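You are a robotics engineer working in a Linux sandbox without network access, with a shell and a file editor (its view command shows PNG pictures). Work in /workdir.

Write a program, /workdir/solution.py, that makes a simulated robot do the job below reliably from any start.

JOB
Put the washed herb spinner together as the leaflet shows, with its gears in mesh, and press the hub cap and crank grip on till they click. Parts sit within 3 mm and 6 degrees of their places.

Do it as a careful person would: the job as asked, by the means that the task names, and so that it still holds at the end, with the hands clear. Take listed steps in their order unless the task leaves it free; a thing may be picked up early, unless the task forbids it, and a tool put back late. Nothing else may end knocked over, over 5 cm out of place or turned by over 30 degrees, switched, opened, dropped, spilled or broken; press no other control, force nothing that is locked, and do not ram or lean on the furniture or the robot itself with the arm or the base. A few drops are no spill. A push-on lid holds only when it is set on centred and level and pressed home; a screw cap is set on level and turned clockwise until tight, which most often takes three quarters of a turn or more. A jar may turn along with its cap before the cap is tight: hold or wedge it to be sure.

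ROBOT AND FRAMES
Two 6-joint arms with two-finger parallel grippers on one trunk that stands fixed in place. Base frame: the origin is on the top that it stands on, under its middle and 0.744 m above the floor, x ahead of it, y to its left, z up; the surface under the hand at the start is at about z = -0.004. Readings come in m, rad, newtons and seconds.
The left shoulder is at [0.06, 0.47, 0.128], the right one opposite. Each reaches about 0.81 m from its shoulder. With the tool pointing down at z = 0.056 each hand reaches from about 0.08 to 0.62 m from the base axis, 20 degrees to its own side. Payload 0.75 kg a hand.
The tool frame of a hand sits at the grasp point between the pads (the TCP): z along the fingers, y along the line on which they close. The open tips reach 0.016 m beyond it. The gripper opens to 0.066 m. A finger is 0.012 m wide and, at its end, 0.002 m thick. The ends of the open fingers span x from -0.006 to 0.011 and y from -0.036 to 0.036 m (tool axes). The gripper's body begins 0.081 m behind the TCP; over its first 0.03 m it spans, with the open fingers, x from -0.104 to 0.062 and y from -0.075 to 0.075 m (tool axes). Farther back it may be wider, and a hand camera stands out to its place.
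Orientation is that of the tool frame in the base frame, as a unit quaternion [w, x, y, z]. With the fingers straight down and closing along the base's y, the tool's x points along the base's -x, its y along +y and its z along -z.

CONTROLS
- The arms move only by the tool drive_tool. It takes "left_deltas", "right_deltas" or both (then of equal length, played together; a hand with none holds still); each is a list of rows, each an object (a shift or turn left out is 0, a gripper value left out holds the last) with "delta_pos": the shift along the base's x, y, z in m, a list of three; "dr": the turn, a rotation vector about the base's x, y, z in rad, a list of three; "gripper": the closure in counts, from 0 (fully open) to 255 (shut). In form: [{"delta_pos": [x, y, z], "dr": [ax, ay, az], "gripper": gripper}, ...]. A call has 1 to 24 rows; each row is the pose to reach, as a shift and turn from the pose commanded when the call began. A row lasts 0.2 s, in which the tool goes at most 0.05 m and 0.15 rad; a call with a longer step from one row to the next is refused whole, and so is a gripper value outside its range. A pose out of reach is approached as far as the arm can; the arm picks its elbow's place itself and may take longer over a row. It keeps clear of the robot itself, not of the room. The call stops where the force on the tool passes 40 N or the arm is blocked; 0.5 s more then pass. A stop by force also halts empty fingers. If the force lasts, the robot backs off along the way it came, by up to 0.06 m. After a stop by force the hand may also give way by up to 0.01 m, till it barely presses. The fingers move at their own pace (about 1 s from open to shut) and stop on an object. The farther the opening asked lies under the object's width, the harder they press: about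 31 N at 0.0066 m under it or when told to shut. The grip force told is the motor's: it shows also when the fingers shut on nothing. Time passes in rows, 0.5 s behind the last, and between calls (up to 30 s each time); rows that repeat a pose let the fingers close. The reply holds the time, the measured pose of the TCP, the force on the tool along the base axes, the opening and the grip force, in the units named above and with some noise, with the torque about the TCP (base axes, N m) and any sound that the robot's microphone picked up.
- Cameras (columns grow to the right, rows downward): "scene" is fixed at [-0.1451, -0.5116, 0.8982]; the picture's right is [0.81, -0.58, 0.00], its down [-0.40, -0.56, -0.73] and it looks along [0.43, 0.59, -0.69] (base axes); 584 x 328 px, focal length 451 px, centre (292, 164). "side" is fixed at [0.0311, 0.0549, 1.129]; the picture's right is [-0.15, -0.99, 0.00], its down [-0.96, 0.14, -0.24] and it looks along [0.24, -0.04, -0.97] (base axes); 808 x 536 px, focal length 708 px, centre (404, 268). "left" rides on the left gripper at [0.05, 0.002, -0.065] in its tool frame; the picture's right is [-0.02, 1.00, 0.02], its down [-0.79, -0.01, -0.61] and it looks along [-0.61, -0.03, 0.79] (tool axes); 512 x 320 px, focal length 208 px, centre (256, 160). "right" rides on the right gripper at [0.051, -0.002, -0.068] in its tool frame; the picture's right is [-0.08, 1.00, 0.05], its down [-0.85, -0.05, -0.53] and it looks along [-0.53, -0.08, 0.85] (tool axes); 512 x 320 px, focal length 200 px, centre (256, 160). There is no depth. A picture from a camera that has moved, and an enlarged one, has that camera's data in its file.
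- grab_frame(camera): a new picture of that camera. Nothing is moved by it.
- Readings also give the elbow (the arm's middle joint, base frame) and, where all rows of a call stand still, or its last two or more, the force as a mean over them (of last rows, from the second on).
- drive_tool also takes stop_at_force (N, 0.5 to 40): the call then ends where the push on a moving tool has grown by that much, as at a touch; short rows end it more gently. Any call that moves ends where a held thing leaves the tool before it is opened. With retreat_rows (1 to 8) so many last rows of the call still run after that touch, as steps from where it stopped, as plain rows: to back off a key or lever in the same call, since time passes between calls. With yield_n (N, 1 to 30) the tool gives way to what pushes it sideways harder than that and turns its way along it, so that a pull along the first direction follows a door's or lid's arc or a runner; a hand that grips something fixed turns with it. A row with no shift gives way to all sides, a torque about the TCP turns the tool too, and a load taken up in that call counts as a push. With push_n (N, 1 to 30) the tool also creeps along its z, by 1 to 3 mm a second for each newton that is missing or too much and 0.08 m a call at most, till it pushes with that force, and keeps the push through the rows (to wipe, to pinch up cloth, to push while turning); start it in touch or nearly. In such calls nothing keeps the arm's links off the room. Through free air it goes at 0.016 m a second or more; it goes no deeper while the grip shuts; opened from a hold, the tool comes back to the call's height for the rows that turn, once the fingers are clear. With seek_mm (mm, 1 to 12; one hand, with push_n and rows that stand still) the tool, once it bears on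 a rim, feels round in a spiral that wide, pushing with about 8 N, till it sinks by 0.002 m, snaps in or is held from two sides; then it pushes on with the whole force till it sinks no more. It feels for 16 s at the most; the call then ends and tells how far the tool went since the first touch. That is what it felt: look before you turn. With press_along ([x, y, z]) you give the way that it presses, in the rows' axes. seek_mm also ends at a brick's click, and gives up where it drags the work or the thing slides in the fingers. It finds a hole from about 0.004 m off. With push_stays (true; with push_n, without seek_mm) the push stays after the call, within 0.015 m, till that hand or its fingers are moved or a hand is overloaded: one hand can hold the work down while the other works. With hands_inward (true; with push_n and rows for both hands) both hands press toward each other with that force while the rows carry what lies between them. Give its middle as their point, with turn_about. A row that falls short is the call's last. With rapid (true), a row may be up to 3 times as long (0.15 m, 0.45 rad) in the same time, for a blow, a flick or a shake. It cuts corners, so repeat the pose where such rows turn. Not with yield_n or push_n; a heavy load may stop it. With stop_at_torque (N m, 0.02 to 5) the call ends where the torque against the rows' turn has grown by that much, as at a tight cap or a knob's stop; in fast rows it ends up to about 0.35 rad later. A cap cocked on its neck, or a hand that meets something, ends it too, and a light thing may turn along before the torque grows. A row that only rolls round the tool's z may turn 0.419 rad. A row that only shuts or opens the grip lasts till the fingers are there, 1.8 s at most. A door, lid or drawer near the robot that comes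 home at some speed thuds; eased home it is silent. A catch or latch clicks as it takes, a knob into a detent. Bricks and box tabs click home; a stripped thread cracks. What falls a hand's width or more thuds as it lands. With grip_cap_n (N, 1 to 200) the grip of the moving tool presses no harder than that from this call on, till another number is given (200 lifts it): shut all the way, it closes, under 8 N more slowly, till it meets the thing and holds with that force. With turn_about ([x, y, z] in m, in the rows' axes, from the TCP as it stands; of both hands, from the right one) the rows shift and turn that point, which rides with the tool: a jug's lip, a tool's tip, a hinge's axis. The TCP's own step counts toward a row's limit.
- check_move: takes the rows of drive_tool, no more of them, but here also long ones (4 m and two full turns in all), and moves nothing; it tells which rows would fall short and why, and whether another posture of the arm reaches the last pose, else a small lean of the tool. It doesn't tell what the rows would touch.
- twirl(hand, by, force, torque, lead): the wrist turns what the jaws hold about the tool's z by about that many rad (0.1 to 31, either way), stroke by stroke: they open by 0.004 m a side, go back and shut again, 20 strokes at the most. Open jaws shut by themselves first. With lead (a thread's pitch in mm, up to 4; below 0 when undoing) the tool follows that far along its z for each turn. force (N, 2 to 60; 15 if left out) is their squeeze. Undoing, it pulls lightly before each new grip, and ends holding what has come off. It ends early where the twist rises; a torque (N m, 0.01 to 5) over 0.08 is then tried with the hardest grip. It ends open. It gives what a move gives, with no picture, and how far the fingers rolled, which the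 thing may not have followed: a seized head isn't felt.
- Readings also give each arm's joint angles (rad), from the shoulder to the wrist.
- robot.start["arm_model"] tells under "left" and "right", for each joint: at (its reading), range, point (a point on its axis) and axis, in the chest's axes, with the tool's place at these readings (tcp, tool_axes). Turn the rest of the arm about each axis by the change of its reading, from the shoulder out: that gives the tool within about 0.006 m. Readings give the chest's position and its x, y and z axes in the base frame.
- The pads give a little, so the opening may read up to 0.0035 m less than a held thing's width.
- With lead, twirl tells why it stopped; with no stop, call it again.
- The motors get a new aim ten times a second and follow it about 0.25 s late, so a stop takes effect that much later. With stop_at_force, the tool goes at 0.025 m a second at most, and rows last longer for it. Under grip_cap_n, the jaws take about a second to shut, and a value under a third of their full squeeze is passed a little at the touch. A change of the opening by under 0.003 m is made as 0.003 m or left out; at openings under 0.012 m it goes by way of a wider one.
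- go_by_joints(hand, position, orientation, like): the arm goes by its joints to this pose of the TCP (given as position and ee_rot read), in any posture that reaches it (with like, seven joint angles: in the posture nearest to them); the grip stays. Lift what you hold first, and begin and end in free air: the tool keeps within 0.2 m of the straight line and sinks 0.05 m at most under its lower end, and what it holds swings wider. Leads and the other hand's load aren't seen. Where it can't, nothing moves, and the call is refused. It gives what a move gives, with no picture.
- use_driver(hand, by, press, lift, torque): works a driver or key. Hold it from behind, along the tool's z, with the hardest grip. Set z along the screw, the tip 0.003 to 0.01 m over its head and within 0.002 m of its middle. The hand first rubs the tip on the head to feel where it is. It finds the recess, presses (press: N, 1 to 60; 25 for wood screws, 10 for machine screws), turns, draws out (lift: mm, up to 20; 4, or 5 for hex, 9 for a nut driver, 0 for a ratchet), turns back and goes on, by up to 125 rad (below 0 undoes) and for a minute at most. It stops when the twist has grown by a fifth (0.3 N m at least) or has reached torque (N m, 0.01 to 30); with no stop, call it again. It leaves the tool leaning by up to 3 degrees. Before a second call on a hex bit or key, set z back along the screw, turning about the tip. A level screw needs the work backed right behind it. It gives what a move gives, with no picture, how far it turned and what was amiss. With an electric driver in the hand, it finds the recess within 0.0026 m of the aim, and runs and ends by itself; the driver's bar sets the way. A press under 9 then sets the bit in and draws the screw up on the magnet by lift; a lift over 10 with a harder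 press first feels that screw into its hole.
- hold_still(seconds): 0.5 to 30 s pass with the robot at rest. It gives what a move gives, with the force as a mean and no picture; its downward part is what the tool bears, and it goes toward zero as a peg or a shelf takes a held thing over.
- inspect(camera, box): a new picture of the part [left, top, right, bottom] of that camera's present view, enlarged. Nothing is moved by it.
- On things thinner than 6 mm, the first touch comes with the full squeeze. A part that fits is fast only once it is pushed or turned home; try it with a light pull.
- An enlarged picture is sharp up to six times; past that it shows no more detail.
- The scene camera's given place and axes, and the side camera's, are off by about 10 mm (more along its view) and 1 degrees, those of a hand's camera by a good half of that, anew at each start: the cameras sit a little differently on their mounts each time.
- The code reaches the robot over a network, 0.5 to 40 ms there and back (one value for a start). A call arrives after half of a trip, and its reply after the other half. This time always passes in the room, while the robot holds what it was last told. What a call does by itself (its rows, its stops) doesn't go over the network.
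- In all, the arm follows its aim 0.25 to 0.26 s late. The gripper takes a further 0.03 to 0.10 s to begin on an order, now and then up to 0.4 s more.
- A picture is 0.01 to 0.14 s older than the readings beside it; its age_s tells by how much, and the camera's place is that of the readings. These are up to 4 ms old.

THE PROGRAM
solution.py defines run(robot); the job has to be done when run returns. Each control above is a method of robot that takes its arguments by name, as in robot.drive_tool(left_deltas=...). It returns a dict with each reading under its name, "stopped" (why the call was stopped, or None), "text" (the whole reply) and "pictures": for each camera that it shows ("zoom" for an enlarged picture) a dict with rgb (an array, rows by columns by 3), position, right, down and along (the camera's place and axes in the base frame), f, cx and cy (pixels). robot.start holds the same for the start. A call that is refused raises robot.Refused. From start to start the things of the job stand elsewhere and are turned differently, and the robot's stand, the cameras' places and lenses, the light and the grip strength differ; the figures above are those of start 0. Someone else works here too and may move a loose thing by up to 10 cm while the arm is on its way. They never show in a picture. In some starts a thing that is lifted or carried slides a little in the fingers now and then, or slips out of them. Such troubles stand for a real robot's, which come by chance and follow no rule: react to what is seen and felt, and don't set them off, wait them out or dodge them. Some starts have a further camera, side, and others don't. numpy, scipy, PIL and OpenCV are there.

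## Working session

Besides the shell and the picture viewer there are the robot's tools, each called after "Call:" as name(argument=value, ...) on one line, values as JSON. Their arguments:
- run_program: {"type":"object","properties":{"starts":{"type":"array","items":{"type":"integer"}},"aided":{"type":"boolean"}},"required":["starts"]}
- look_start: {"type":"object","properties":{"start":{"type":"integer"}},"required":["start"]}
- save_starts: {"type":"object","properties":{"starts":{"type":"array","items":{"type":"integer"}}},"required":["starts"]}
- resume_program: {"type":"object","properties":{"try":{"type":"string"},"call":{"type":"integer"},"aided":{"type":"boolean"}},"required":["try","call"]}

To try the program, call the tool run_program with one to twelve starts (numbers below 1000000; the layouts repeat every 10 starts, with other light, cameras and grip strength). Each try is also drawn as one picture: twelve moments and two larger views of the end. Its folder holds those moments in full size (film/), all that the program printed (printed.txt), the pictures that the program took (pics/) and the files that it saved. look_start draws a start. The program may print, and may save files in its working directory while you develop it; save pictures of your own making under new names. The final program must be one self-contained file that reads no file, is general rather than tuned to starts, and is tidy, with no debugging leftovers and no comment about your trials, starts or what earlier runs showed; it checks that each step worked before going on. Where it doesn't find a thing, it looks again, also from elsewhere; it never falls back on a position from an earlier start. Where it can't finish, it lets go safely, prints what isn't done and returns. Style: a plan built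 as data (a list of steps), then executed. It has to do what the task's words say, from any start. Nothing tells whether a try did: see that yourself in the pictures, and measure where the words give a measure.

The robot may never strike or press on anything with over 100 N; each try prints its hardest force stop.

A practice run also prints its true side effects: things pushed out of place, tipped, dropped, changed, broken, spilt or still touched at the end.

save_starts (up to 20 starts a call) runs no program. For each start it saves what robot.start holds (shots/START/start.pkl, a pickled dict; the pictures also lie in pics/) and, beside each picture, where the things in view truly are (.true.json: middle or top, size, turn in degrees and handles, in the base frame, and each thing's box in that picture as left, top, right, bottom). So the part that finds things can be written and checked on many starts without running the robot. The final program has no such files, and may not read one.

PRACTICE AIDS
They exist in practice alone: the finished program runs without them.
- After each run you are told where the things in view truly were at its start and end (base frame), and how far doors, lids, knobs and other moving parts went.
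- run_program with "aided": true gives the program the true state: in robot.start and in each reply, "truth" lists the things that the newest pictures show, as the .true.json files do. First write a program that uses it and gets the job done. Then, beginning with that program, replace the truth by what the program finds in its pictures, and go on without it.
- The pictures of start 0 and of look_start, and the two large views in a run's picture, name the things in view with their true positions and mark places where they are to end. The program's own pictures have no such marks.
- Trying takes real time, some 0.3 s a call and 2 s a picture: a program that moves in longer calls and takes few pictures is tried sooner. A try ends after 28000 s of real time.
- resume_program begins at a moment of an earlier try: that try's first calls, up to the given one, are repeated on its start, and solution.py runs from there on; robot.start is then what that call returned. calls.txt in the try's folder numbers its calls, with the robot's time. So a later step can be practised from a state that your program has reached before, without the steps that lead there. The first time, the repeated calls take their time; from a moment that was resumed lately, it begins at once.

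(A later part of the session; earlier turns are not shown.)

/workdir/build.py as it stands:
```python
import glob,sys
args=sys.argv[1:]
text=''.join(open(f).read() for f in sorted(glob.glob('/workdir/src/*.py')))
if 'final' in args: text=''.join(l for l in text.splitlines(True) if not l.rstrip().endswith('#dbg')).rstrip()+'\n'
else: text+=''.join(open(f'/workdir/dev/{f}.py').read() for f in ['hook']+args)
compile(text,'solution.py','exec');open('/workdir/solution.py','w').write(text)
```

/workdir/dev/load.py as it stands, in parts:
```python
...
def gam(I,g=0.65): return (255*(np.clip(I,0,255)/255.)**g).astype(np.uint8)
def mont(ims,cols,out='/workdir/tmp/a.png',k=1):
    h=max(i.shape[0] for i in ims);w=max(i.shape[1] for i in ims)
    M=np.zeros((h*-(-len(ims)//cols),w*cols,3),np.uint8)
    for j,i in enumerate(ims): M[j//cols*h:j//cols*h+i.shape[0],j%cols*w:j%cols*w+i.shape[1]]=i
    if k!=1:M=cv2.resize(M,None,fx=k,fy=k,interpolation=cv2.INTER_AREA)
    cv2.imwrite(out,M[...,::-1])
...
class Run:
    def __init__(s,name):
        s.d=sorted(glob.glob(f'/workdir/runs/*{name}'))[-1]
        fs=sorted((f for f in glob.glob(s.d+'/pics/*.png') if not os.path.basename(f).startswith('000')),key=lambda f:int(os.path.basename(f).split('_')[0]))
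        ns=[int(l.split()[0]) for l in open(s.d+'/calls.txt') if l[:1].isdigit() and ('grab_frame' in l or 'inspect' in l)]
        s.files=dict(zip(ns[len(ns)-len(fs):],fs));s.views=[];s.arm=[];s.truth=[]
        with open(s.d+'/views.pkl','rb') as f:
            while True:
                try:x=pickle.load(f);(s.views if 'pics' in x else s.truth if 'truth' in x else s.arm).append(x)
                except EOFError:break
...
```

Call:
run_program(starts=[116,117,118,119,120,121,122,123,124,125])

```text
start 116: the program ran to its end; ended at 694 s after 967 calls; force stops 0; side effects: none; picture: runs/042_start116/film.png
truly, at the start (base frame, m): spinner bowl middle [0.395, 0.218, 0.033], turned -121.0 degrees; spinner basket middle [0.486, 0.408, 0.024], turned -106.0 degrees; drive plate middle [0.283, 0.409, 0.02], turned -60.0 degrees; spinner lid middle [0.467, -0.039, 0.007], turned -98.0 degrees; pinion gear middle [0.32, -0.101, 0.003], turned -63.0 degrees; idler gear middle [0.384, -0.114, 0.003], turned -84.0 degrees; idler gear middle [0.269, 0.179, 0.003], turned -81.0 degrees; idler gear middle [0.206, 0.142, 0.003], turned -75.0 degrees; crank wheel middle [0.282, 0.014, 0.015], turned -74.0 degrees; hub cap middle [0.272, 0.27, 0.001], turned 118.0 degrees; crank grip middle [0.384, 0.543, 0.007], turned 80.0 degrees; filter housing middle [0.365, -0.195, 0.057], turned 116.0 degrees; filter housing middle [0.271, -0.233, 0.057], turned 86.0 degrees; filter housing middle [0.474, -0.271, 0.057], turned 91.0 degrees; carbon cartridge middle [0.245, -0.316, 0.04], turned -88.0 degrees; resin cartridge middle [0.343, -0.325, 0.04], turned -124.0 degrees
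truly, at the end (base frame, m): spinner bowl middle [0.397, 0.216, 0.033], turned -121.0 degrees; spinner basket middle [0.397, 0.217, 0.032], turned 138.0 degrees; drive plate middle [0.396, 0.216, 0.082], turned -153.0 degrees; spinner lid middle [0.396, 0.216, 0.078], turned -85.0 degrees; pinion gear middle [0.396, 0.216, 0.085], turned -96.0 degrees; idler gear middle [0.398, 0.19, 0.085], turned -79.0 degrees; idler gear middle [0.372, 0.228, 0.085], turned 18.0 degrees; crank wheel middle [0.395, 0.216, 0.097], turned -109.0 degrees; hub cap middle [0.396, 0.216, 0.107], turned 97.0 degrees; crank grip middle [0.384, 0.183, 0.115], turned -29.0 degrees; seal ring middle [0.233, -0.424, 0.01], turned -90.0 degrees; purple lolly stick middle [0.28, 0.632, 0.042], turned -71.0 degrees; seal ring middle [0.233, -0.521, 0.01], turned -90.0 degrees; resin cartridge middle [0.343, -0.325, 0.04], turned -124.0 degrees; carbon cartridge middle [0.245, -0.316, 0.04], turned -88.0 degrees; seal rest middle [0.233, -0.521, 0.001], turned -90.0 degrees

start 117: the program ran to its end; ended at 663 s after 920 calls; force stops 0; side effects: none; picture: runs/042_start117/film.png
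truly, at the start (base frame, m): spinner bowl middle [0.382, 0.192, 0.036], turned -80.0 degrees; spinner basket middle [0.239, 0.383, 0.026], turned -87.0 degrees; drive plate middle [0.495, 0.407, 0.022], turned -88.0 degrees; spinner lid middle [0.472, 0.044, 0.008], turned -88.0 degrees; pinion gear middle [0.248, 0.141, 0.003], turned -71.0 degrees; idler gear middle [0.294, 0.513, 0.003], turned -101.0 degrees; idler gear middle [0.342, -0.112, 0.003], turned -91.0 degrees; idler gear middle [0.184, 0.207, 0.003], turned -105.0 degrees; crank wheel middle [0.312, 0.018, 0.016], turned -105.0 degrees; hub cap middle [0.182, -0.022, 0.001], turned 118.0 degrees; crank grip middle [0.204, 0.277, 0.008], turned 57.0 degrees; resin cartridge middle [0.335, -0.353, 0.04], turned -115.0 degrees; filter base middle [0.443, -0.534, 0.017], turned -115.0 degrees; sediment cartridge middle [0.448, -0.334, 0.04], turned -108.0 degrees; filter housing middle [0.416, -0.257, 0.055], turned 113.0 degrees; seal ring middle [0.231, -0.489, 0.009], turned -83.0 degrees
truly, at the end (base frame, m): spinner bowl middle [0.381, 0.191, 0.036], turned -78.0 degrees; spinner basket middle [0.381, 0.191, 0.035], turned -153.0 degrees; drive plate middle [0.38, 0.191, 0.089], turned 161.0 degrees; spinner lid middle [0.38, 0.191, 0.084], turned 150.0 degrees; pinion gear middle [0.38, 0.191, 0.091], turned 160.0 degrees; idler gear middle [0.404, 0.205, 0.091], turned -74.0 degrees; idler gear middle [0.381, 0.163, 0.091], turned 168.0 degrees; idler gear middle [0.356, 0.205, 0.091], turned -24.0 degrees; crank wheel middle [0.38, 0.19, 0.105], turned -109.0 degrees; hub cap middle [0.38, 0.191, 0.115], turned -7.0 degrees; crank grip middle [0.368, 0.155, 0.124], turned 79.0 degrees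; resin cartridge middle [0.335, -0.353, 0.04], turned -115.0 degrees; seal ring middle [0.231, -0.489, 0.009], turned -83.0 degrees; seal rest middle [0.231, -0.489, 0.0], turned -83.0 degrees; seal ring middle [0.22, -0.398, 0.009], turned -83.0 degrees; carbon cartridge middle [0.265, -0.314, 0.04], turned -87.0 degrees

start 118: the program ran to its end; ended at 293 s after 391 calls; force stops 0; side effects: none; picture: runs/042_start118/film.png
truly, at the start (base frame, m): spinner bowl middle [0.396, 0.136, 0.038], turned -78.0 degrees; spinner basket middle [0.299, 0.34, 0.028], turned -100.0 degrees; drive plate middle [0.486, 0.364, 0.024], turned -76.0 degrees; spinner lid middle [0.449, -0.062, 0.01], turned -78.0 degrees; pinion gear middle [0.254, 0.116, 0.005], turned -113.0 degrees; idler gear middle [0.196, 0.15, 0.005], turned -93.0 degrees; idler gear middle [0.266, 0.163, 0.005], turned -96.0 degrees; idler gear middle [0.373, 0.448, 0.005], turned -74.0 degrees; crank wheel middle [0.266, -0.055, 0.018], turned -93.0 degrees; hub cap middle [0.282, -0.143, 0.003], turned 83.0 degrees; crank grip middle [0.309, -0.205, 0.01], turned 56.0 degrees; filter housing middle [0.356, -0.247, 0.058], turned 40.0 degrees; filter housing middle [0.26, -0.287, 0.058], turned 116.0 degrees; filter housing middle [0.451, -0.306, 0.058], turned 102.0 degrees; orange lolly stick middle [0.35, 0.604, 0.044], turned -89.0 degrees; purple lolly stick middle [0.275, 0.602, 0.044], turned -89.0 degrees
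truly, at the end (base frame, m): spinner bowl middle [0.394, 0.127, 0.038], turned -70.0 degrees; spinner basket middle [0.395, 0.127, 0.037], turned 12.0 degrees; drive plate middle [0.397, 0.129, 0.093], turned -159.0 degrees; spinner lid middle [0.397, 0.129, 0.089], turned -57.0 degrees; pinion gear middle [0.254, 0.116, 0.005], turned -113.0 degrees; idler gear middle [0.196, 0.15, 0.005], turned -93.0 degrees; idler gear middle [0.266, 0.163, 0.005], turned -96.0 degrees; idler gear middle [0.373, 0.448, 0.005], turned -74.0 degrees; crank wheel middle [0.266, -0.055, 0.018], turned -93.0 degrees; hub cap middle [0.282, -0.143, 0.003], turned 83.0 degrees; crank grip middle [0.309, -0.205, 0.01], turned 56.0 degrees; carbon cartridge middle [0.265, -0.386, 0.042], turned -111.0 degrees; purple lolly stick middle [0.275, 0.602, 0.044], turned -89.0 degrees; orange lolly stick middle [0.35, 0.604, 0.044], turned -89.0 degrees; resin cartridge middle [0.359, -0.371, 0.042], turned -108.0 degrees; filter housing middle [0.26, -0.287, 0.058], turned 116.0 degrees
Not done: place lid, place pinion, place idler 1, place idler 2, place idler 3, place crank wheel, place hub cap, press hub cap, place crank grip, press crank grip, turn hub cap - the drive plate is not where it should be

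start 119: the program ran to its end; ended at 670 s after 948 calls; force stops 0; side effects: none; picture: runs/042_start119/film.png
truly, at the start (base frame, m): spinner bowl middle [0.38, 0.207, 0.034], turned -101.0 degrees; spinner basket middle [0.279, 0.39, 0.025], turned -108.0 degrees; drive plate middle [0.471, 0.399, 0.021], turned -90.0 degrees; spinner lid middle [0.458, 0.006, 0.008], turned -87.0 degrees; pinion gear middle [0.253, 0.084, 0.004], turned -62.0 degrees; idler gear middle [0.409, -0.142, 0.004], turned -124.0 degrees; idler gear middle [0.226, 0.155, 0.004], turned -93.0 degrees; idler gear middle [0.306, 0.505, 0.004], turned -68.0 degrees; crank wheel middle [0.305, -0.021, 0.016], turned -60.0 degrees; hub cap middle [0.162, 0.23, 0.002], turned 72.0 degrees; crank grip middle [0.332, -0.162, 0.009], turned 95.0 degrees; filter housing middle [0.249, -0.27, 0.061], turned 99.0 degrees; filter housing middle [0.397, -0.255, 0.061], turned 96.0 degrees; filter housing middle [0.501, -0.243, 0.061], turned 52.0 degrees; resin cartridge middle [0.321, -0.318, 0.041], turned -72.0 degrees; herb spinner leaflet middle [0.679, 0.214, 0.132], turned -91.0 degrees
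truly, at the end (base frame, m): spinner bowl middle [0.383, 0.206, 0.034], turned -103.0 degrees; spinner basket middle [0.383, 0.207, 0.033], turned -172.0 degrees; drive plate middle [0.383, 0.207, 0.083], turned 178.0 degrees; spinner lid middle [0.384, 0.207, 0.078], turned -103.0 degrees; pinion gear middle [0.383, 0.207, 0.085], turned -125.0 degrees; idler gear middle [0.365, 0.225, 0.085], turned -16.0 degrees; idler gear middle [0.408, 0.215, 0.085], turned -41.0 degrees; crank wheel middle [0.384, 0.207, 0.097], turned 31.0 degrees; hub cap middle [0.383, 0.207, 0.106], turned 5.0 degrees; crank grip middle [0.413, 0.225, 0.115], turned -40.0 degrees; carbon cartridge middle [0.296, -0.388, 0.041], turned -45.0 degrees; purple lolly stick middle [0.3, 0.651, 0.043], turned -104.0 degrees; orange lolly stick middle [0.372, 0.632, 0.043], turned -104.0 degrees; resin cartridge middle [0.321, -0.318, 0.041], turned -72.0 degrees; seal ring middle [0.21, -0.559, 0.01], turned -84.0 degrees; filter housing middle [0.249, -0.27, 0.061], turned 99.0 degrees

start 120: the program ran to its end; ended at 667 s after 988 calls; force stops 0; side effects: none; picture: runs/042_start120/film.png
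truly, at the start (base frame, m): spinner bowl middle [0.38, 0.183, 0.036], turned -63.0 degrees; spinner basket middle [0.268, 0.36, 0.026], turned -121.0 degrees; drive plate middle [0.453, 0.37, 0.023], turned -97.0 degrees; spinner lid middle [0.459, -0.045, 0.009], turned -102.0 degrees; pinion gear middle [0.518, 0.448, 0.005], turned -72.0 degrees; idler gear middle [0.269, -0.138, 0.005], turned -94.0 degrees; idler gear middle [0.26, 0.169, 0.005], turned -111.0 degrees; idler gear middle [0.256, 0.121, 0.005], turned -63.0 degrees; crank wheel middle [0.322, -0.016, 0.017], turned -99.0 degrees; hub cap middle [0.225, 0.013, 0.003], turned 87.0 degrees; crank grip middle [0.173, 0.218, 0.009], turned 78.0 degrees; sediment cartridge middle [0.452, -0.395, 0.042], turned -106.0 degrees; resin cartridge middle [0.34, -0.371, 0.042], turned -116.0 degrees; filter base middle [0.369, -0.571, 0.019], turned -107.0 degrees; filter housing middle [0.486, -0.293, 0.056], turned 103.0 degrees; seal ring middle [0.226, -0.458, 0.012], turned -92.0 degrees
truly, at the end (base frame, m): spinner bowl middle [0.379, 0.182, 0.036], turned -62.0 degrees; spinner basket middle [0.379, 0.181, 0.035], turned -106.0 degrees; drive plate middle [0.378, 0.181, 0.086], turned -50.0 degrees; spinner lid middle [0.379, 0.181, 0.081], turned -87.0 degrees; pinion gear middle [0.378, 0.181, 0.088], turned -50.0 degrees; idler gear middle [0.4, 0.195, 0.088], turned -116.0 degrees; idler gear middle [0.38, 0.155, 0.088], turned 150.0 degrees; idler gear middle [0.355, 0.193, 0.088], turned 172.0 degrees; crank wheel middle [0.378, 0.181, 0.1], turned -131.0 degrees; hub cap middle [0.378, 0.181, 0.11], turned -163.0 degrees; crank grip middle [0.355, 0.154, 0.119], turned 65.0 degrees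; resin cartridge middle [0.34, -0.371, 0.042], turned -116.0 degrees; carbon cartridge middle [0.209, -0.366, 0.042], turned -140.0 degrees; purple lolly stick middle [0.29, 0.614, 0.044], turned -92.0 degrees; seal ring middle [0.226, -0.458, 0.012], turned -92.0 degrees; orange lolly stick middle [0.365, 0.612, 0.044], turned -92.0 degrees

start 121: the program ran to its end; ended at 806 s after 1087 calls; force stops 0; side effects: none; picture: runs/042_start121/film.png
truly, at the start (base frame, m): spinner bowl middle [0.424, 0.183, 0.036], turned -88.0 degrees; spinner basket middle [0.486, 0.329, 0.026], turned -93.0 degrees; drive plate middle [0.259, 0.361, 0.023], turned -89.0 degrees; spinner lid middle [0.442, -0.026, 0.009], turned -67.0 degrees; pinion gear middle [0.239, 0.217, 0.005], turned -39.0 degrees; idler gear middle [0.301, 0.171, 0.005], turned -76.0 degrees; idler gear middle [0.378, -0.137, 0.005], turned -70.0 degrees; idler gear middle [0.328, -0.107, 0.005], turned -89.0 degrees; crank wheel middle [0.292, 0.002, 0.017], turned -125.0 degrees; hub cap middle [0.2, 0.08, 0.003], turned 124.0 degrees; crank grip middle [0.421, 0.446, 0.009], turned 71.0 degrees; filter base middle [0.387, -0.556, 0.02], turned -89.0 degrees; resin cartridge middle [0.375, -0.335, 0.042], turned -136.0 degrees; sediment cartridge middle [0.494, -0.339, 0.042], turned -140.0 degrees; carbon cartridge middle [0.286, -0.332, 0.042], turned -43.0 degrees; seal ring middle [0.234, -0.462, 0.011], turned -109.0 degrees
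truly, at the end (base frame, m): spinner bowl middle [0.425, 0.184, 0.036], turned -89.0 degrees; spinner basket middle [0.424, 0.184, 0.035], turned -136.0 degrees; drive plate middle [0.424, 0.184, 0.086], turned 172.0 degrees; spinner lid middle [0.425, 0.184, 0.081], turned -22.0 degrees; pinion gear middle [0.424, 0.184, 0.089], turned -128.0 degrees; idler gear middle [0.449, 0.174, 0.089], turned -33.0 degrees; idler gear middle [0.421, 0.21, 0.089], turned -154.0 degrees; idler gear middle [0.404, 0.168, 0.089], turned 63.0 degrees; crank wheel middle [0.425, 0.184, 0.101], turned -121.0 degrees; hub cap middle [0.424, 0.184, 0.111], turned 75.0 degrees; crank grip middle [0.407, 0.154, 0.12], turned -44.0 degrees; seal ring middle [0.234, -0.462, 0.011], turned -109.0 degrees; carbon cartridge middle [0.286, -0.332, 0.042], turned -43.0 degrees; purple lolly stick middle [0.233, 0.628, 0.044], turned -87.0 degrees; orange lolly stick middle [0.308, 0.632, 0.044], turned -87.0 degrees; seal ring middle [0.205, -0.547, 0.011], turned -109.0 degrees

start 122: the program ran to its end; ended at 670 s after 944 calls; force stops 0; side effects: none; picture: runs/042_start122/film.png
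truly, at the start (base frame, m): spinner bowl middle [0.449, 0.158, 0.039], turned -63.0 degrees; spinner basket middle [0.477, 0.378, 0.029], turned -102.0 degrees; drive plate middle [0.315, 0.378, 0.026], turned -80.0 degrees; spinner lid middle [0.483, -0.02, 0.012], turned -83.0 degrees; pinion gear middle [0.245, 0.233, 0.008], turned -87.0 degrees; idler gear middle [0.308, 0.491, 0.008], turned -116.0 degrees; idler gear middle [0.318, 0.15, 0.008], turned -108.0 degrees; idler gear middle [0.304, 0.071, 0.008], turned -82.0 degrees; crank wheel middle [0.289, -0.04, 0.02], turned -61.0 degrees; hub cap middle [0.424, -0.161, 0.006], turned 73.0 degrees; crank grip middle [0.294, -0.113, 0.013], turned 60.0 degrees; filter housing middle [0.366, -0.208, 0.06], turned 66.0 degrees; filter housing middle [0.293, -0.251, 0.06], turned 112.0 degrees; filter housing middle [0.515, -0.241, 0.06], turned 31.0 degrees; resin cartridge middle [0.352, -0.331, 0.045], turned -121.0 degrees; carbon cartridge middle [0.294, -0.372, 0.045], turned -99.0 degrees
truly, at the end (base frame, m): spinner bowl middle [0.449, 0.158, 0.039], turned -62.0 degrees; spinner basket middle [0.449, 0.157, 0.038], turned -37.0 degrees; drive plate middle [0.449, 0.157, 0.089], turned -49.0 degrees; spinner lid middle [0.449, 0.157, 0.084], turned -107.0 degrees; pinion gear middle [0.449, 0.156, 0.092], turned 13.0 degrees; idler gear middle [0.474, 0.162, 0.092], turned -58.0 degrees; idler gear middle [0.441, 0.131, 0.092], turned -81.0 degrees; idler gear middle [0.431, 0.176, 0.092], turned -109.0 degrees; crank wheel middle [0.448, 0.156, 0.104], turned 89.0 degrees; hub cap middle [0.449, 0.157, 0.113], turned -13.0 degrees; crank grip middle [0.449, 0.191, 0.122], turned 90.0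 degrees; carbon cartridge middle [0.294, -0.372, 0.045], turned -99.0 degrees; purple lolly stick middle [0.254, 0.627, 0.047], turned -82.0 degrees; seal ring middle [0.196, -0.455, 0.015], turned -71.0 degrees; seal ring middle [0.227, -0.542, 0.015], turned -71.0 degrees; resin cartridge middle [0.352, -0.331, 0.045], turned -121.0 degrees

start 123: the program ran to its end; ended at 637 s after 892 calls; force stops 0; side effects: none; picture: runs/042_start123/film.png
truly, at the start (base frame, m): spinner bowl middle [0.367, 0.237, 0.038], turned -86.0 degrees; spinner basket middle [0.438, 0.434, 0.029], turned -74.0 degrees; drive plate middle [0.286, 0.413, 0.026], turned -70.0 degrees; spinner lid middle [0.455, 0.041, 0.012], turned -91.0 degrees; pinion gear middle [0.365, -0.064, 0.008], turned -120.0 degrees; idler gear middle [0.206, 0.243, 0.008], turned -44.0 degrees; idler gear middle [0.261, 0.194, 0.008], turned -91.0 degrees; idler gear middle [0.348, 0.533, 0.008], turned -116.0 degrees; crank wheel middle [0.318, 0.027, 0.02], turned -77.0 degrees; hub cap middle [0.218, -0.023, 0.006], turned 99.0 degrees; crank grip middle [0.214, 0.147, 0.013], turned 138.0 degrees; seal ring middle [0.301, -0.459, 0.015], turned -90.0 degrees; carbon cartridge middle [0.345, -0.331, 0.045], turned -83.0 degrees; filter base middle [0.483, -0.537, 0.022], turned -107.0 degrees; seal ring middle [0.3, -0.558, 0.015], turned -90.0 degrees; seal rest middle [0.3, -0.558, 0.006], turned -90.0 degrees
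truly, at the end (base frame, m): spinner bowl middle [0.367, 0.237, 0.038], turned -88.0 degrees; spinner basket middle [0.367, 0.237, 0.038], turned -159.0 degrees; drive plate middle [0.366, 0.236, 0.088], turned -145.0 degrees; spinner lid middle [0.366, 0.237, 0.083], turned -154.0 degrees; pinion gear middle [0.366, 0.236, 0.09], turned 31.0 degrees; idler gear middle [0.343, 0.225, 0.09], turned 35.0 degrees; idler gear middle [0.368, 0.262, 0.09], turned -88.0 degrees; idler gear middle [0.388, 0.222, 0.09], turned -113.0 degrees; crank wheel middle [0.366, 0.236, 0.103], turned -114.0 degrees; hub cap middle [0.366, 0.236, 0.112], turned -10.0 degrees; crank grip middle [0.352, 0.204, 0.121], turned 166.0 degrees; seal ring middle [0.301, -0.459, 0.015], turned -90.0 degrees; purple lolly stick middle [0.27, 0.632, 0.047], turned -70.0 degrees; seal ring middle [0.3, -0.558, 0.015], turned -90.0 degrees; carbon cartridge middle [0.345, -0.331, 0.045], turned -83.0 degrees; seal rest middle [0.3, -0.558, 0.006], turned -90.0 degrees

start 124: the program ran to its end; ended at 659 s after 926 calls; force stops 0; side effects: none; picture: runs/042_start124/film.png
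truly, at the start (base frame, m): spinner bowl middle [0.408, 0.157, 0.033], turned -84.0 degrees; spinner basket middle [0.246, 0.369, 0.023], turned -121.0 degrees; drive plate middle [0.455, 0.406, 0.02], turned -80.0 degrees; spinner lid middle [0.468, -0.069, 0.007], turned -103.0 degrees; pinion gear middle [0.237, 0.499, 0.003], turned -98.0 degrees; idler gear middle [0.262, 0.233, 0.003], turned -93.0 degrees; idler gear middle [0.225, 0.157, 0.003], turned -84.0 degrees; idler gear middle [0.327, -0.175, 0.003], turned -127.0 degrees; crank wheel middle [0.282, -0.045, 0.015], turned -83.0 degrees; hub cap middle [0.256, 0.041, 0.001], turned 112.0 degrees; crank grip middle [0.357, -0.103, 0.007], turned 102.0 degrees; filter housing middle [0.404, -0.228, 0.051], turned 142.0 degrees; filter housing middle [0.281, -0.259, 0.051], turned 109.0 degrees; filter housing middle [0.343, -0.33, 0.051], turned 102.0 degrees; purple lolly stick middle [0.279, 0.612, 0.042], turned -91.0 degrees; orange lolly stick middle [0.354, 0.611, 0.042], turned -91.0 degrees
truly, at the end (base frame, m): spinner bowl middle [0.407, 0.156, 0.033], turned -83.0 degrees; spinner basket middle [0.407, 0.155, 0.032], turned -127.0 degrees; drive plate middle [0.406, 0.156, 0.081], turned -29.0 degrees; spinner lid middle [0.406, 0.155, 0.077], turned -95.0 degrees; pinion gear middle [0.406, 0.156, 0.084], turned -32.0 degrees; idler gear middle [0.385, 0.169, 0.084], turned -121.0 degrees; idler gear middle [0.404, 0.13, 0.084], turned -120.0 degrees; idler gear middle [0.429, 0.166, 0.084], turned 2.0 degrees; crank wheel middle [0.406, 0.156, 0.096], turned -145.0 degrees; hub cap middle [0.406, 0.156, 0.105], turned -150.0 degrees; crank grip middle [0.378, 0.136, 0.114],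 turned 96.0 degrees; resin cartridge middle [0.284, -0.382, 0.04], turned -107.0 degrees; carbon cartridge middle [0.217, -0.375, 0.04], turned -78.0 degrees; purple lolly stick middle [0.279, 0.612, 0.042], turned -91.0 degrees; filter housing middle [0.343, -0.33, 0.051], turned 102.0 degrees; orange lolly stick middle [0.354, 0.611, 0.042], turned -91.0 degrees

start 125: the program ran to its end; ended at 659 s after 962 calls; force stops 0; side effects: none; picture: runs/042_start125/film.png
truly, at the start (base frame, m): spinner bowl middle [0.389, 0.118, 0.032], turned -100.0 degrees; spinner basket middle [0.529, 0.311, 0.022], turned -99.0 degrees; drive plate middle [0.358, 0.325, 0.019], turned -75.0 degrees; spinner lid middle [0.477, -0.039, 0.005], turned -74.0 degrees; pinion gear middle [0.49, 0.4, 0.001], turned -95.0 degrees; idler gear middle [0.322, -0.096, 0.001], turned -98.0 degrees; idler gear middle [0.24, 0.145, 0.001], turned -96.0 degrees; idler gear middle [0.226, 0.078, 0.001], turned -133.0 degrees; crank wheel middle [0.25, -0.042, 0.013], turned -92.0 degrees; hub cap middle [0.234, 0.248, -0.002], turned 80.0 degrees; crank grip middle [0.158, -0.138, 0.005], turned 112.0 degrees; purple lolly stick middle [0.368, 0.594, 0.04], turned -97.0 degrees; orange lolly stick middle [0.443, 0.585, 0.04], turned -97.0 degrees; green lolly stick middle [0.517, 0.577, 0.04], turned -97.0 degrees; filter housing middle [0.375, -0.254, 0.053], turned 45.0 degrees; yellow lolly stick middle [0.377, 0.673, 0.04], turned -97.0 degrees
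truly, at the end (base frame, m): spinner bowl middle [0.387, 0.118, 0.032], turned -100.0 degrees; spinner basket middle [0.387, 0.118, 0.031], turned -174.0 degrees; drive plate middle [0.386, 0.118, 0.082], turned -170.0 degrees; spinner lid middle [0.386, 0.118, 0.077], turned -72.0 degrees; pinion gear middle [0.386, 0.119, 0.084], turned 131.0 degrees; idler gear middle [0.404, 0.138, 0.084], turned 148.0 degrees; idler gear middle [0.361, 0.124, 0.084], turned 5.0 degrees; idler gear middle [0.394, 0.093, 0.084], turned 1.0 degrees; crank wheel middle [0.386, 0.118, 0.097], turned -132.0 degrees; hub cap middle [0.386, 0.118, 0.106], turned -4.0 degrees; crank grip middle [0.363, 0.092, 0.115], turned -172.0 degrees; carbon cartridge middle [0.272, -0.392, 0.038], turned -42.0 degrees; resin cartridge middle [0.352, -0.379, 0.038], turned -83.0 degrees; purple lolly stick middle [0.368, 0.594, 0.04], turned -97.0 degrees; seal ring middle [0.213, -0.482, 0.007], turned -107.0 degrees; filter housing middle [0.188, -0.309, 0.053], turned 40.0 degrees
```

```bash
cd /workdir; ls runs/042_start118 runs/042_start118/film | tr '\n' ' '; grep -n 'gripper\|heard\|stop' runs/042_start118/calls.txt | cut -c1-130 | head -30; sed -n 200,203p runs/042_start118/calls.txt | cut -c1-200
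```

```text
runs/042_start118: calls.txt film film.png pics printed.txt solution.py  runs/042_start118/film: 00_0s.png 01_19s.png 02_42s.png 03_63s.png 04_81s.png 05_100s.png 06_124s.png 07_149s.png 08_180s.png 09_210s.png 10_261s.png 11_293s.png 200 137.3 s drive_tool
201 137.3 s grab_frame
202 137.3 s inspect
203 137.5 s inspect
```

View /workdir/runs/042_start118/film.png

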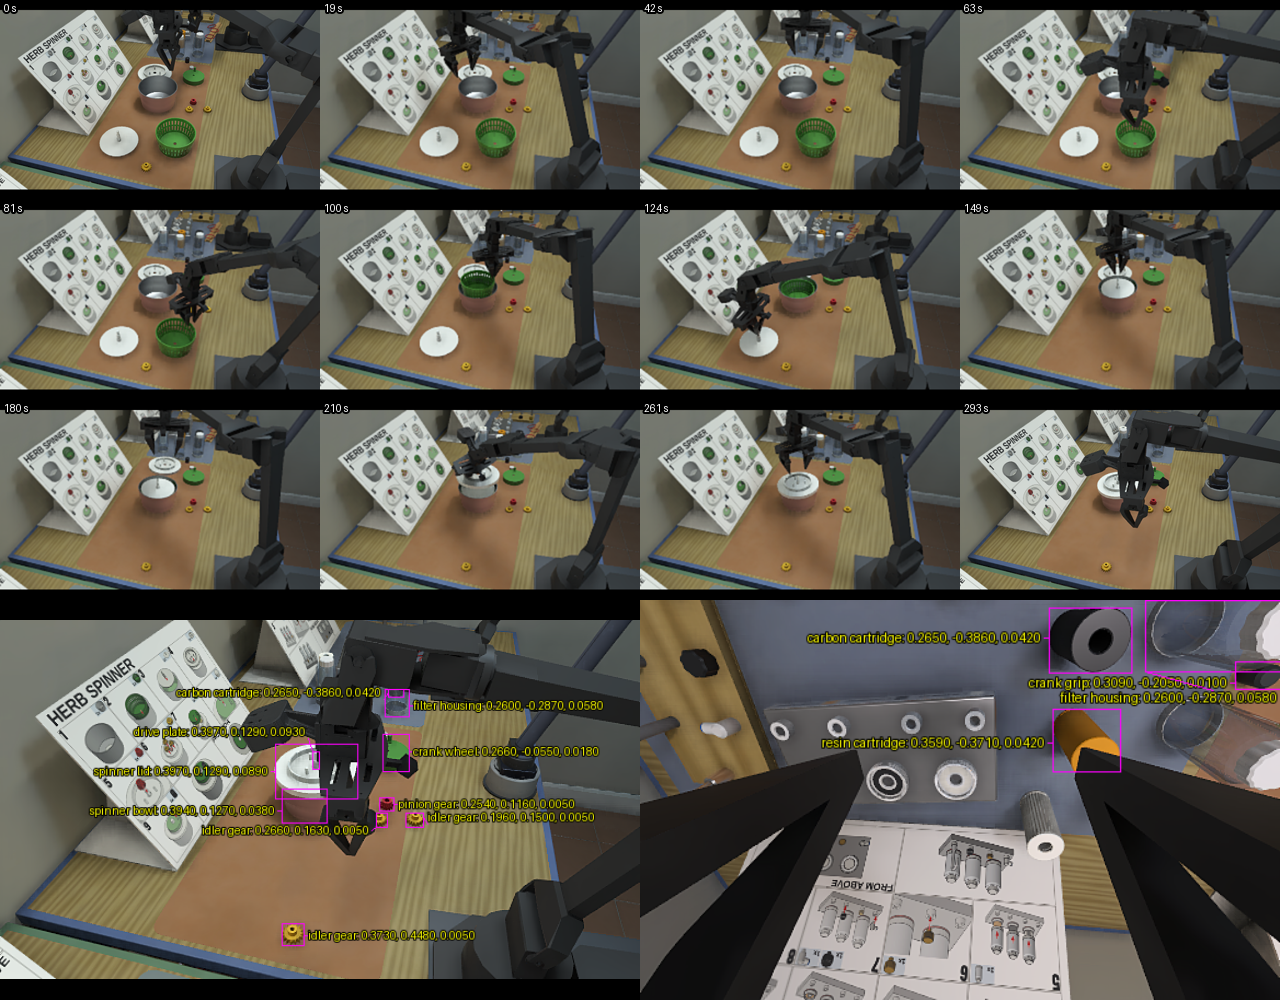

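```bash
cd /workdir && cat > dev/fr.py <<'EOF'
"fr.py RUN t0 t1 [count] [cols] [k]: whole hand-camera frames of a run without logs"
import glob,os,sys,cv2,numpy as np
d=glob.glob('/workdir/runs/'+sys.argv[1])[0];a=[float(x) for x in sys.argv[2:]]+[12,4,.62][len(sys.argv)-4:]
fs=sorted((f for f in glob.glob(d+'/pics/*.png') if not os.path.basename(f).startswith('000')),key=lambda f:int(os.path.basename(f).split('_')[0]))
C=[l.split() for l in open(d+'/calls.txt') if l[:1].isdigit() and ('grab_frame' in l or 'inspect' in l)]
S=[(c,f) for c,f in zip(C[len(C)-len(fs):],fs) if c[3]=='grab_frame' and a[0]<=float(c[1])<=a[1]];print([c[1] for c,f in S])
S=[S[int(i)] for i in np.unique(np.linspace(0,len(S)-1,int(a[2])).round())];I=[]
for c,f in S:
    i=cv2.resize(cv2.imread(f),None,fx=a[4],fy=a[4],interpolation=cv2.INTER_AREA);cv2.putText(i,c[0]+' '+c[1],(2,12),0,.45,(0,255,255));I.append(i)
n=int(a[3]);I+=[I[0]*0]*(-len(I)%n);cv2.imwrite('/workdir/tmp/a.png',np.vstack([np.hstack(I[k:k+n]) for k in range(0,len(I),n)]))
EOF
python dev/fr.py 042_start118 155 258 16
```

```text
['168.2', '169.7', '172.2', '175.0', '179.5', '181.7', '189.0', '190.9', '192.7', '194.2', '195.6', '196.7', '197.9', '199.2', '201.1', '205.2', '209.8', '211.4', '212.5', '213.9', '215.6', '217.0', '218.7', '219.8', '221.2', '222.6', '224.2', '231.0', '243.1', '246.5', '257.9']
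```

View /workdir/tmp/a.png

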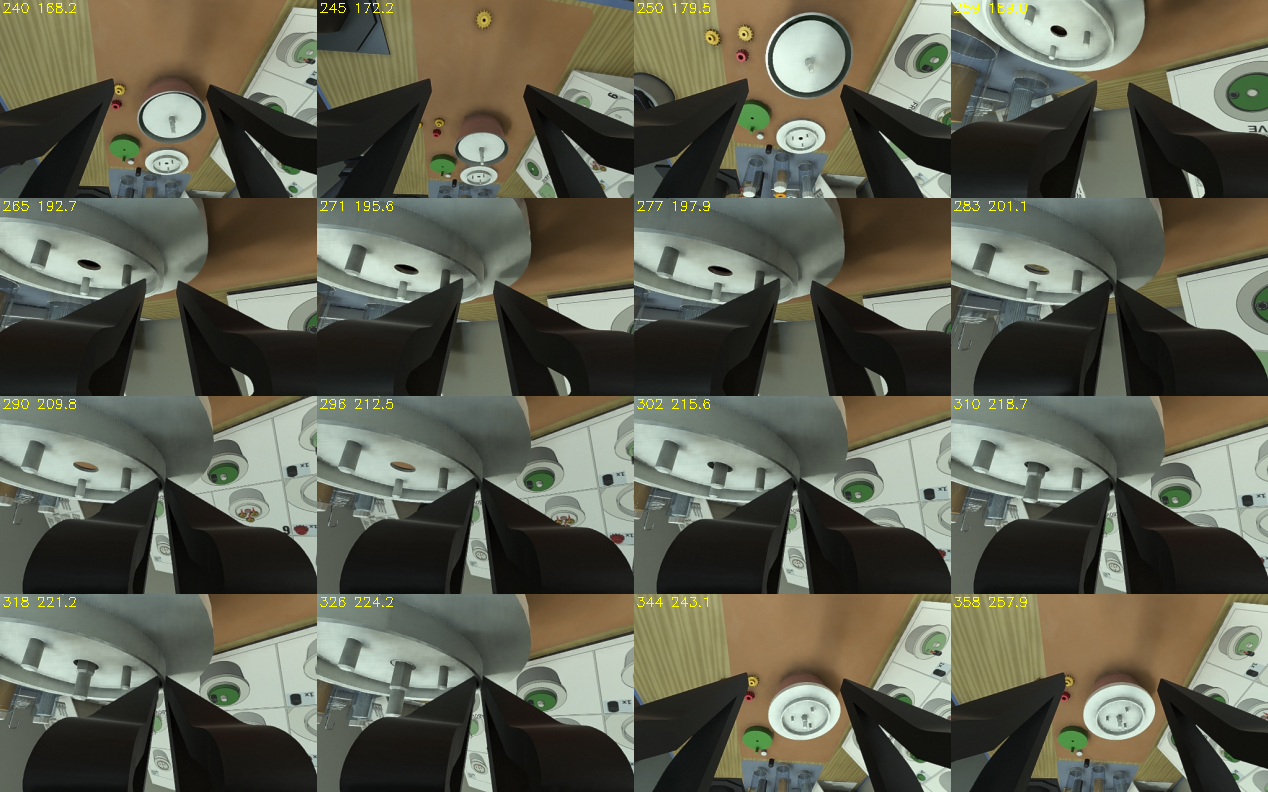

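```bash
cd /workdir; python dev/fr.py 042_start118 140 183 12 4 .62; awk '$2>148 && $2<169' runs/042_start118/calls.txt | cut -c1-40 | awk '{printf "%s:%s:%s ",$1,$2,substr($4,1,2)}'
```

```text
['140.3', '142.0', '147.2', '152.0', '154.0', '168.2', '169.7', '172.2', '175.0', '179.5', '181.7']
223:148.9:dr 224:152.0:dr 225:152.0:gr 226:152.0:in 227:154.0:dr 228:154.0:gr 229:154.0:in 230:154.2:in 231:155.4:dr 232:156.3:dr 233:157.2:dr 234:158.3:dr 235:159.5:dr 236:162.4:dr 237:163.7:dr 238:164.6:dr 239:168.2:dr 240:168.2:gr 241:168.5:in 
```

View /workdir/tmp/a.png

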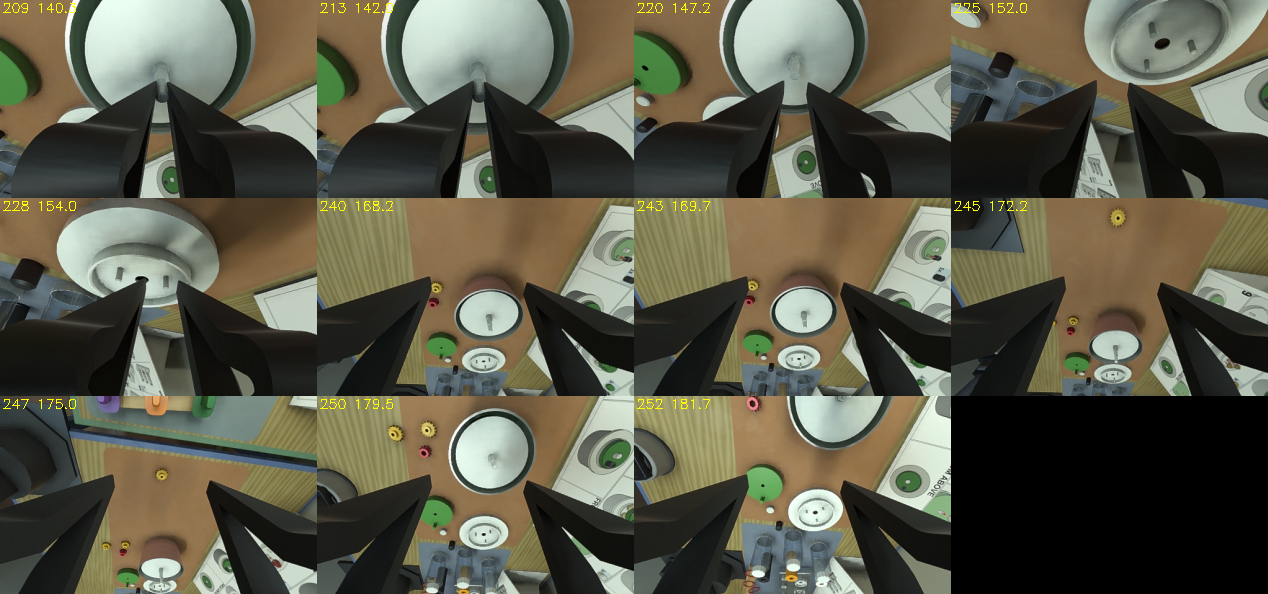

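```bash
cd /workdir; cat > solution.py <<'EOF'
def run(robot):
    for t in robot.start["truth"]:
        if t["name"] in ("spinner bowl","spinner basket","drive plate","spinner lid"):
            print(t["name"], t["centre"], t["yaw"], t.get("tilt"))
EOF
cp solution.py dev/stub.py
```

```text
(no output)
```

Call:
resume_program(try="042_start118", call=290, aided=true)

```text
start 118: the program ran to its end; ended at 210 s after 0 calls; force stops 0; side effects: sp lid is still touched; picture: runs/043_start118/film.png
truly, at the start (base frame, m): spinner bowl middle [0.396, 0.136, 0.038], turned -78.0 degrees; spinner basket middle [0.299, 0.34, 0.028], turned -100.0 degrees; drive plate middle [0.486, 0.364, 0.024], turned -76.0 degrees; spinner lid middle [0.449, -0.062, 0.01], turned -78.0 degrees; pinion gear middle [0.254, 0.116, 0.005], turned -113.0 degrees; idler gear middle [0.196, 0.15, 0.005], turned -93.0 degrees; idler gear middle [0.266, 0.163, 0.005], turned -96.0 degrees; idler gear middle [0.373, 0.448, 0.005], turned -74.0 degrees; crank wheel middle [0.266, -0.055, 0.018], turned -93.0 degrees; hub cap middle [0.282, -0.143, 0.003], turned 83.0 degrees; crank grip middle [0.309, -0.205, 0.01], turned 56.0 degrees; filter housing middle [0.356, -0.247, 0.058], turned 40.0 degrees; filter housing middle [0.26, -0.287, 0.058], turned 116.0 degrees; filter housing middle [0.451, -0.306, 0.058], turned 102.0 degrees; orange lolly stick middle [0.35, 0.604, 0.044], turned -89.0 degrees; purple lolly stick middle [0.275, 0.602, 0.044], turned -89.0 degrees
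truly, at the end (base frame, m): spinner bowl middle [0.395, 0.136, 0.038], turned -78.0 degrees; spinner basket middle [0.396, 0.136, 0.037], turned -113.0 degrees; drive plate middle [0.396, 0.136, 0.09], turned -107.0 degrees; spinner lid middle [0.396, 0.133, 0.137], turned -74.0 degrees; pinion gear middle [0.254, 0.116, 0.005], turned -113.0 degrees; idler gear middle [0.196, 0.15, 0.005], turned -93.0 degrees; idler gear middle [0.266, 0.163, 0.005], turned -96.0 degrees; idler gear middle [0.373, 0.448, 0.005], turned -74.0 degrees; crank wheel middle [0.266, -0.055, 0.018], turned -93.0 degrees; hub cap middle [0.282, -0.143, 0.003], turned 83.0 degrees; crank grip middle [0.309, -0.205, 0.01], turned 56.0 degrees; carbon cartridge middle [0.265, -0.386, 0.042], turned -111.0 degrees; resin cartridge middle [0.359, -0.371, 0.042], turned -108.0 degrees; herb spinner leaflet middle [0.688, 0.123, 0.14], turned -94.0 degrees; seal ring middle [0.201, -0.5, 0.013], turned -104.0 degrees; filter housing middle [0.26, -0.287, 0.058], turned 116.0 degrees
spinner bowl [0.395, 0.136, 0.038] -78.0 0
spinner basket [0.396, 0.136, 0.037] -113.0 0
drive plate [0.396, 0.136, 0.09] -107.0 0
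spinner lid [0.396, 0.133, 0.137] -74.0 1
```

Call:
resume_program(try="042_start118", call=326, aided=true)

```text
start 118: the program ran to its end; ended at 224 s after 0 calls; force stops 0; side effects: sp lid is still touched; picture: runs/044_start118/film.png
truly, at the start (base frame, m): spinner bowl middle [0.396, 0.136, 0.038], turned -78.0 degrees; spinner basket middle [0.299, 0.34, 0.028], turned -100.0 degrees; drive plate middle [0.486, 0.364, 0.024], turned -76.0 degrees; spinner lid middle [0.449, -0.062, 0.01], turned -78.0 degrees; pinion gear middle [0.254, 0.116, 0.005], turned -113.0 degrees; idler gear middle [0.196, 0.15, 0.005], turned -93.0 degrees; idler gear middle [0.266, 0.163, 0.005], turned -96.0 degrees; idler gear middle [0.373, 0.448, 0.005], turned -74.0 degrees; crank wheel middle [0.266, -0.055, 0.018], turned -93.0 degrees; hub cap middle [0.282, -0.143, 0.003], turned 83.0 degrees; crank grip middle [0.309, -0.205, 0.01], turned 56.0 degrees; filter housing middle [0.356, -0.247, 0.058], turned 40.0 degrees; filter housing middle [0.26, -0.287, 0.058], turned 116.0 degrees; filter housing middle [0.451, -0.306, 0.058], turned 102.0 degrees; orange lolly stick middle [0.35, 0.604, 0.044], turned -89.0 degrees; purple lolly stick middle [0.275, 0.602, 0.044], turned -89.0 degrees
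truly, at the end (base frame, m): spinner bowl middle [0.395, 0.136, 0.038], turned -78.0 degrees; spinner basket middle [0.396, 0.136, 0.037], turned -113.0 degrees; drive plate middle [0.396, 0.136, 0.09], turned -107.0 degrees; spinner lid middle [0.395, 0.137, 0.086], turned -74.0 degrees; pinion gear middle [0.254, 0.116, 0.005], turned -113.0 degrees; idler gear middle [0.196, 0.15, 0.005], turned -93.0 degrees; idler gear middle [0.266, 0.163, 0.005], turned -96.0 degrees; idler gear middle [0.373, 0.448, 0.005], turned -74.0 degrees; crank wheel middle [0.266, -0.055, 0.018], turned -93.0 degrees; hub cap middle [0.282, -0.143, 0.003], turned 83.0 degrees; crank grip middle [0.309, -0.205, 0.01], turned 56.0 degrees; carbon cartridge middle [0.265, -0.386, 0.042], turned -111.0 degrees; herb spinner leaflet middle [0.688, 0.123, 0.14], turned -94.0 degrees; resin cartridge middle [0.359, -0.371, 0.042], turned -108.0 degrees; seal ring middle [0.201, -0.5, 0.013], turned -104.0 degrees; filter housing middle [0.26, -0.287, 0.058], turned 116.0 degrees
spinner bowl [0.395, 0.136, 0.038] -78.0 0
spinner basket [0.396, 0.136, 0.037] -113.0 0
drive plate [0.396, 0.136, 0.09] -107.0 0
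spinner lid [0.395, 0.137, 0.086] -74.0 0
```

```bash
cd /workdir; awk '$2>221 && $2<244' runs/042_start118/calls.txt | cut -c1-40 | awk '{printf "%s:%s:%s ",$1,$2,substr($4,1,2)}'
```

```text
317:221.2:dr 318:221.2:gr 319:221.3:in 320:221.5:in 321:222.6:dr 322:222.6:gr 323:222.7:in 324:222.9:in 325:224.2:dr 326:224.2:gr 327:224.3:in 328:224.5:in 329:225.4:dr 330:226.5:dr 331:228.2:dr 332:231.0:dr 333:231.0:gr 334:231.0:in 335:232.1:dr 336:233.0:dr 337:233.9:dr 338:235.2:dr 339:236.4:dr 340:238.1:dr 341:239.6:dr 342:240.5:dr 343:243.1:dr 344:243.1:gr 345:243.5:in 
```

Call:
resume_program(try="042_start118", call=331, aided=true)

```text
start 118: the program ran to its end; ended at 228 s after 0 calls; force stops 0; side effects: none; picture: runs/045_start118/film.png
truly, at the start (base frame, m): spinner bowl middle [0.396, 0.136, 0.038], turned -78.0 degrees; spinner basket middle [0.299, 0.34, 0.028], turned -100.0 degrees; drive plate middle [0.486, 0.364, 0.024], turned -76.0 degrees; spinner lid middle [0.449, -0.062, 0.01], turned -78.0 degrees; pinion gear middle [0.254, 0.116, 0.005], turned -113.0 degrees; idler gear middle [0.196, 0.15, 0.005], turned -93.0 degrees; idler gear middle [0.266, 0.163, 0.005], turned -96.0 degrees; idler gear middle [0.373, 0.448, 0.005], turned -74.0 degrees; crank wheel middle [0.266, -0.055, 0.018], turned -93.0 degrees; hub cap middle [0.282, -0.143, 0.003], turned 83.0 degrees; crank grip middle [0.309, -0.205, 0.01], turned 56.0 degrees; filter housing middle [0.356, -0.247, 0.058], turned 40.0 degrees; filter housing middle [0.26, -0.287, 0.058], turned 116.0 degrees; filter housing middle [0.451, -0.306, 0.058], turned 102.0 degrees; orange lolly stick middle [0.35, 0.604, 0.044], turned -89.0 degrees; purple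 lolly stick middle [0.275, 0.602, 0.044], turned -89.0 degrees
truly, at the end (base frame, m): spinner bowl middle [0.394, 0.127, 0.038], turned -70.0 degrees; drive plate middle [0.397, 0.129, 0.093], turned -159.0 degrees; spinner lid middle [0.397, 0.129, 0.089], turned -57.0 degrees; pinion gear middle [0.254, 0.116, 0.005], turned -113.0 degrees; idler gear middle [0.196, 0.15, 0.005], turned -93.0 degrees; idler gear middle [0.266, 0.163, 0.005], turned -96.0 degrees; idler gear middle [0.373, 0.448, 0.005], turned -74.0 degrees; crank wheel middle [0.266, -0.055, 0.018], turned -93.0 degrees; hub cap middle [0.282, -0.143, 0.003], turned 83.0 degrees; crank grip middle [0.309, -0.205, 0.01], turned 56.0 degrees; carbon cartridge middle [0.265, -0.386, 0.042], turned -111.0 degrees; herb spinner leaflet middle [0.688, 0.123, 0.14], turned -94.0 degrees; resin cartridge middle [0.359, -0.371, 0.042], turned -108.0 degrees; seal ring middle [0.201, -0.5, 0.013], turned -104.0 degrees; filter housing middle [0.26, -0.287, 0.058], turned 116.0 degrees; filter base middle [0.385, -0.593, 0.02], turned -89.0 degrees
spinner bowl [0.394, 0.127, 0.038] -70.0 0
drive plate [0.397, 0.129, 0.093] -159.0 4
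spinner lid [0.397, 0.129, 0.089] -57.0 3
```

```bash
cd /workdir; python dev/fr.py 042_start118 224 232 2 2 1
```

```text
['224.2', '231.0']
```

View /workdir/tmp/a.png

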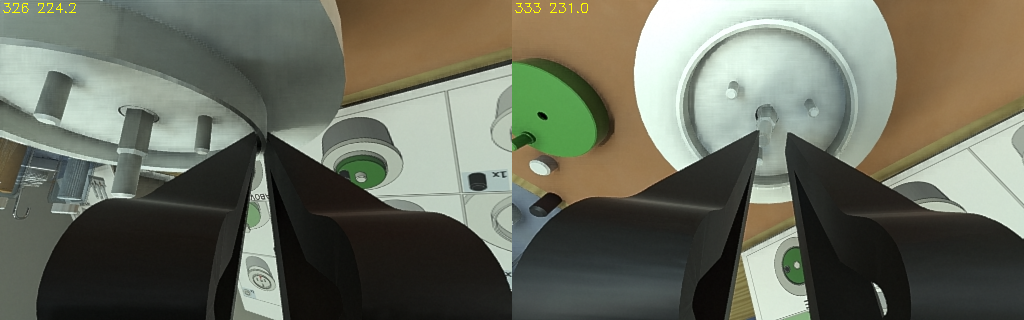

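```bash
cd /workdir; cat > solution.py <<'EOF'
def show(tag,r,robot):
    T=robot.grab_frame(camera="left")["truth"]
    print(tag,r["left_position"],r["left_grip_width"],r["left_grip_force"],r["left_wrist_force"],[(t["centre"],t["yaw"],t.get("tilt")) for t in T if t["name"] in("spinner lid","drive plate")])
def run(robot):
    show("start",robot.start,robot)
    w=robot.start["left_grip_width"]
    show("open",robot.drive_tool(left_deltas=[{"gripper":round(255*(1-(w+.009)/.0661))}]*2),robot)
    for i in range(3): show("up",robot.drive_tool(left_deltas=[{"delta_pos":[0,0,.005]},{"delta_pos":[0,0,.01]}]),robot)
EOF
grep -h -A40 'PICK lid' runs/03[2578]_*/log.txt | grep ' grip ' | awk '{printf "%s ",$3}'
```

```text
2.7 3.0 1.9 2.7 2.1 2.7 2.1 2.2 1.9 2.7 2.5 2.8 2.3 3.0 2.1 1.8 2.6 2.5 1.9 2.0 2.4 2.7 2.7 2.5 2.2 2.7 2.0 2.5 1.7 1.5 
```

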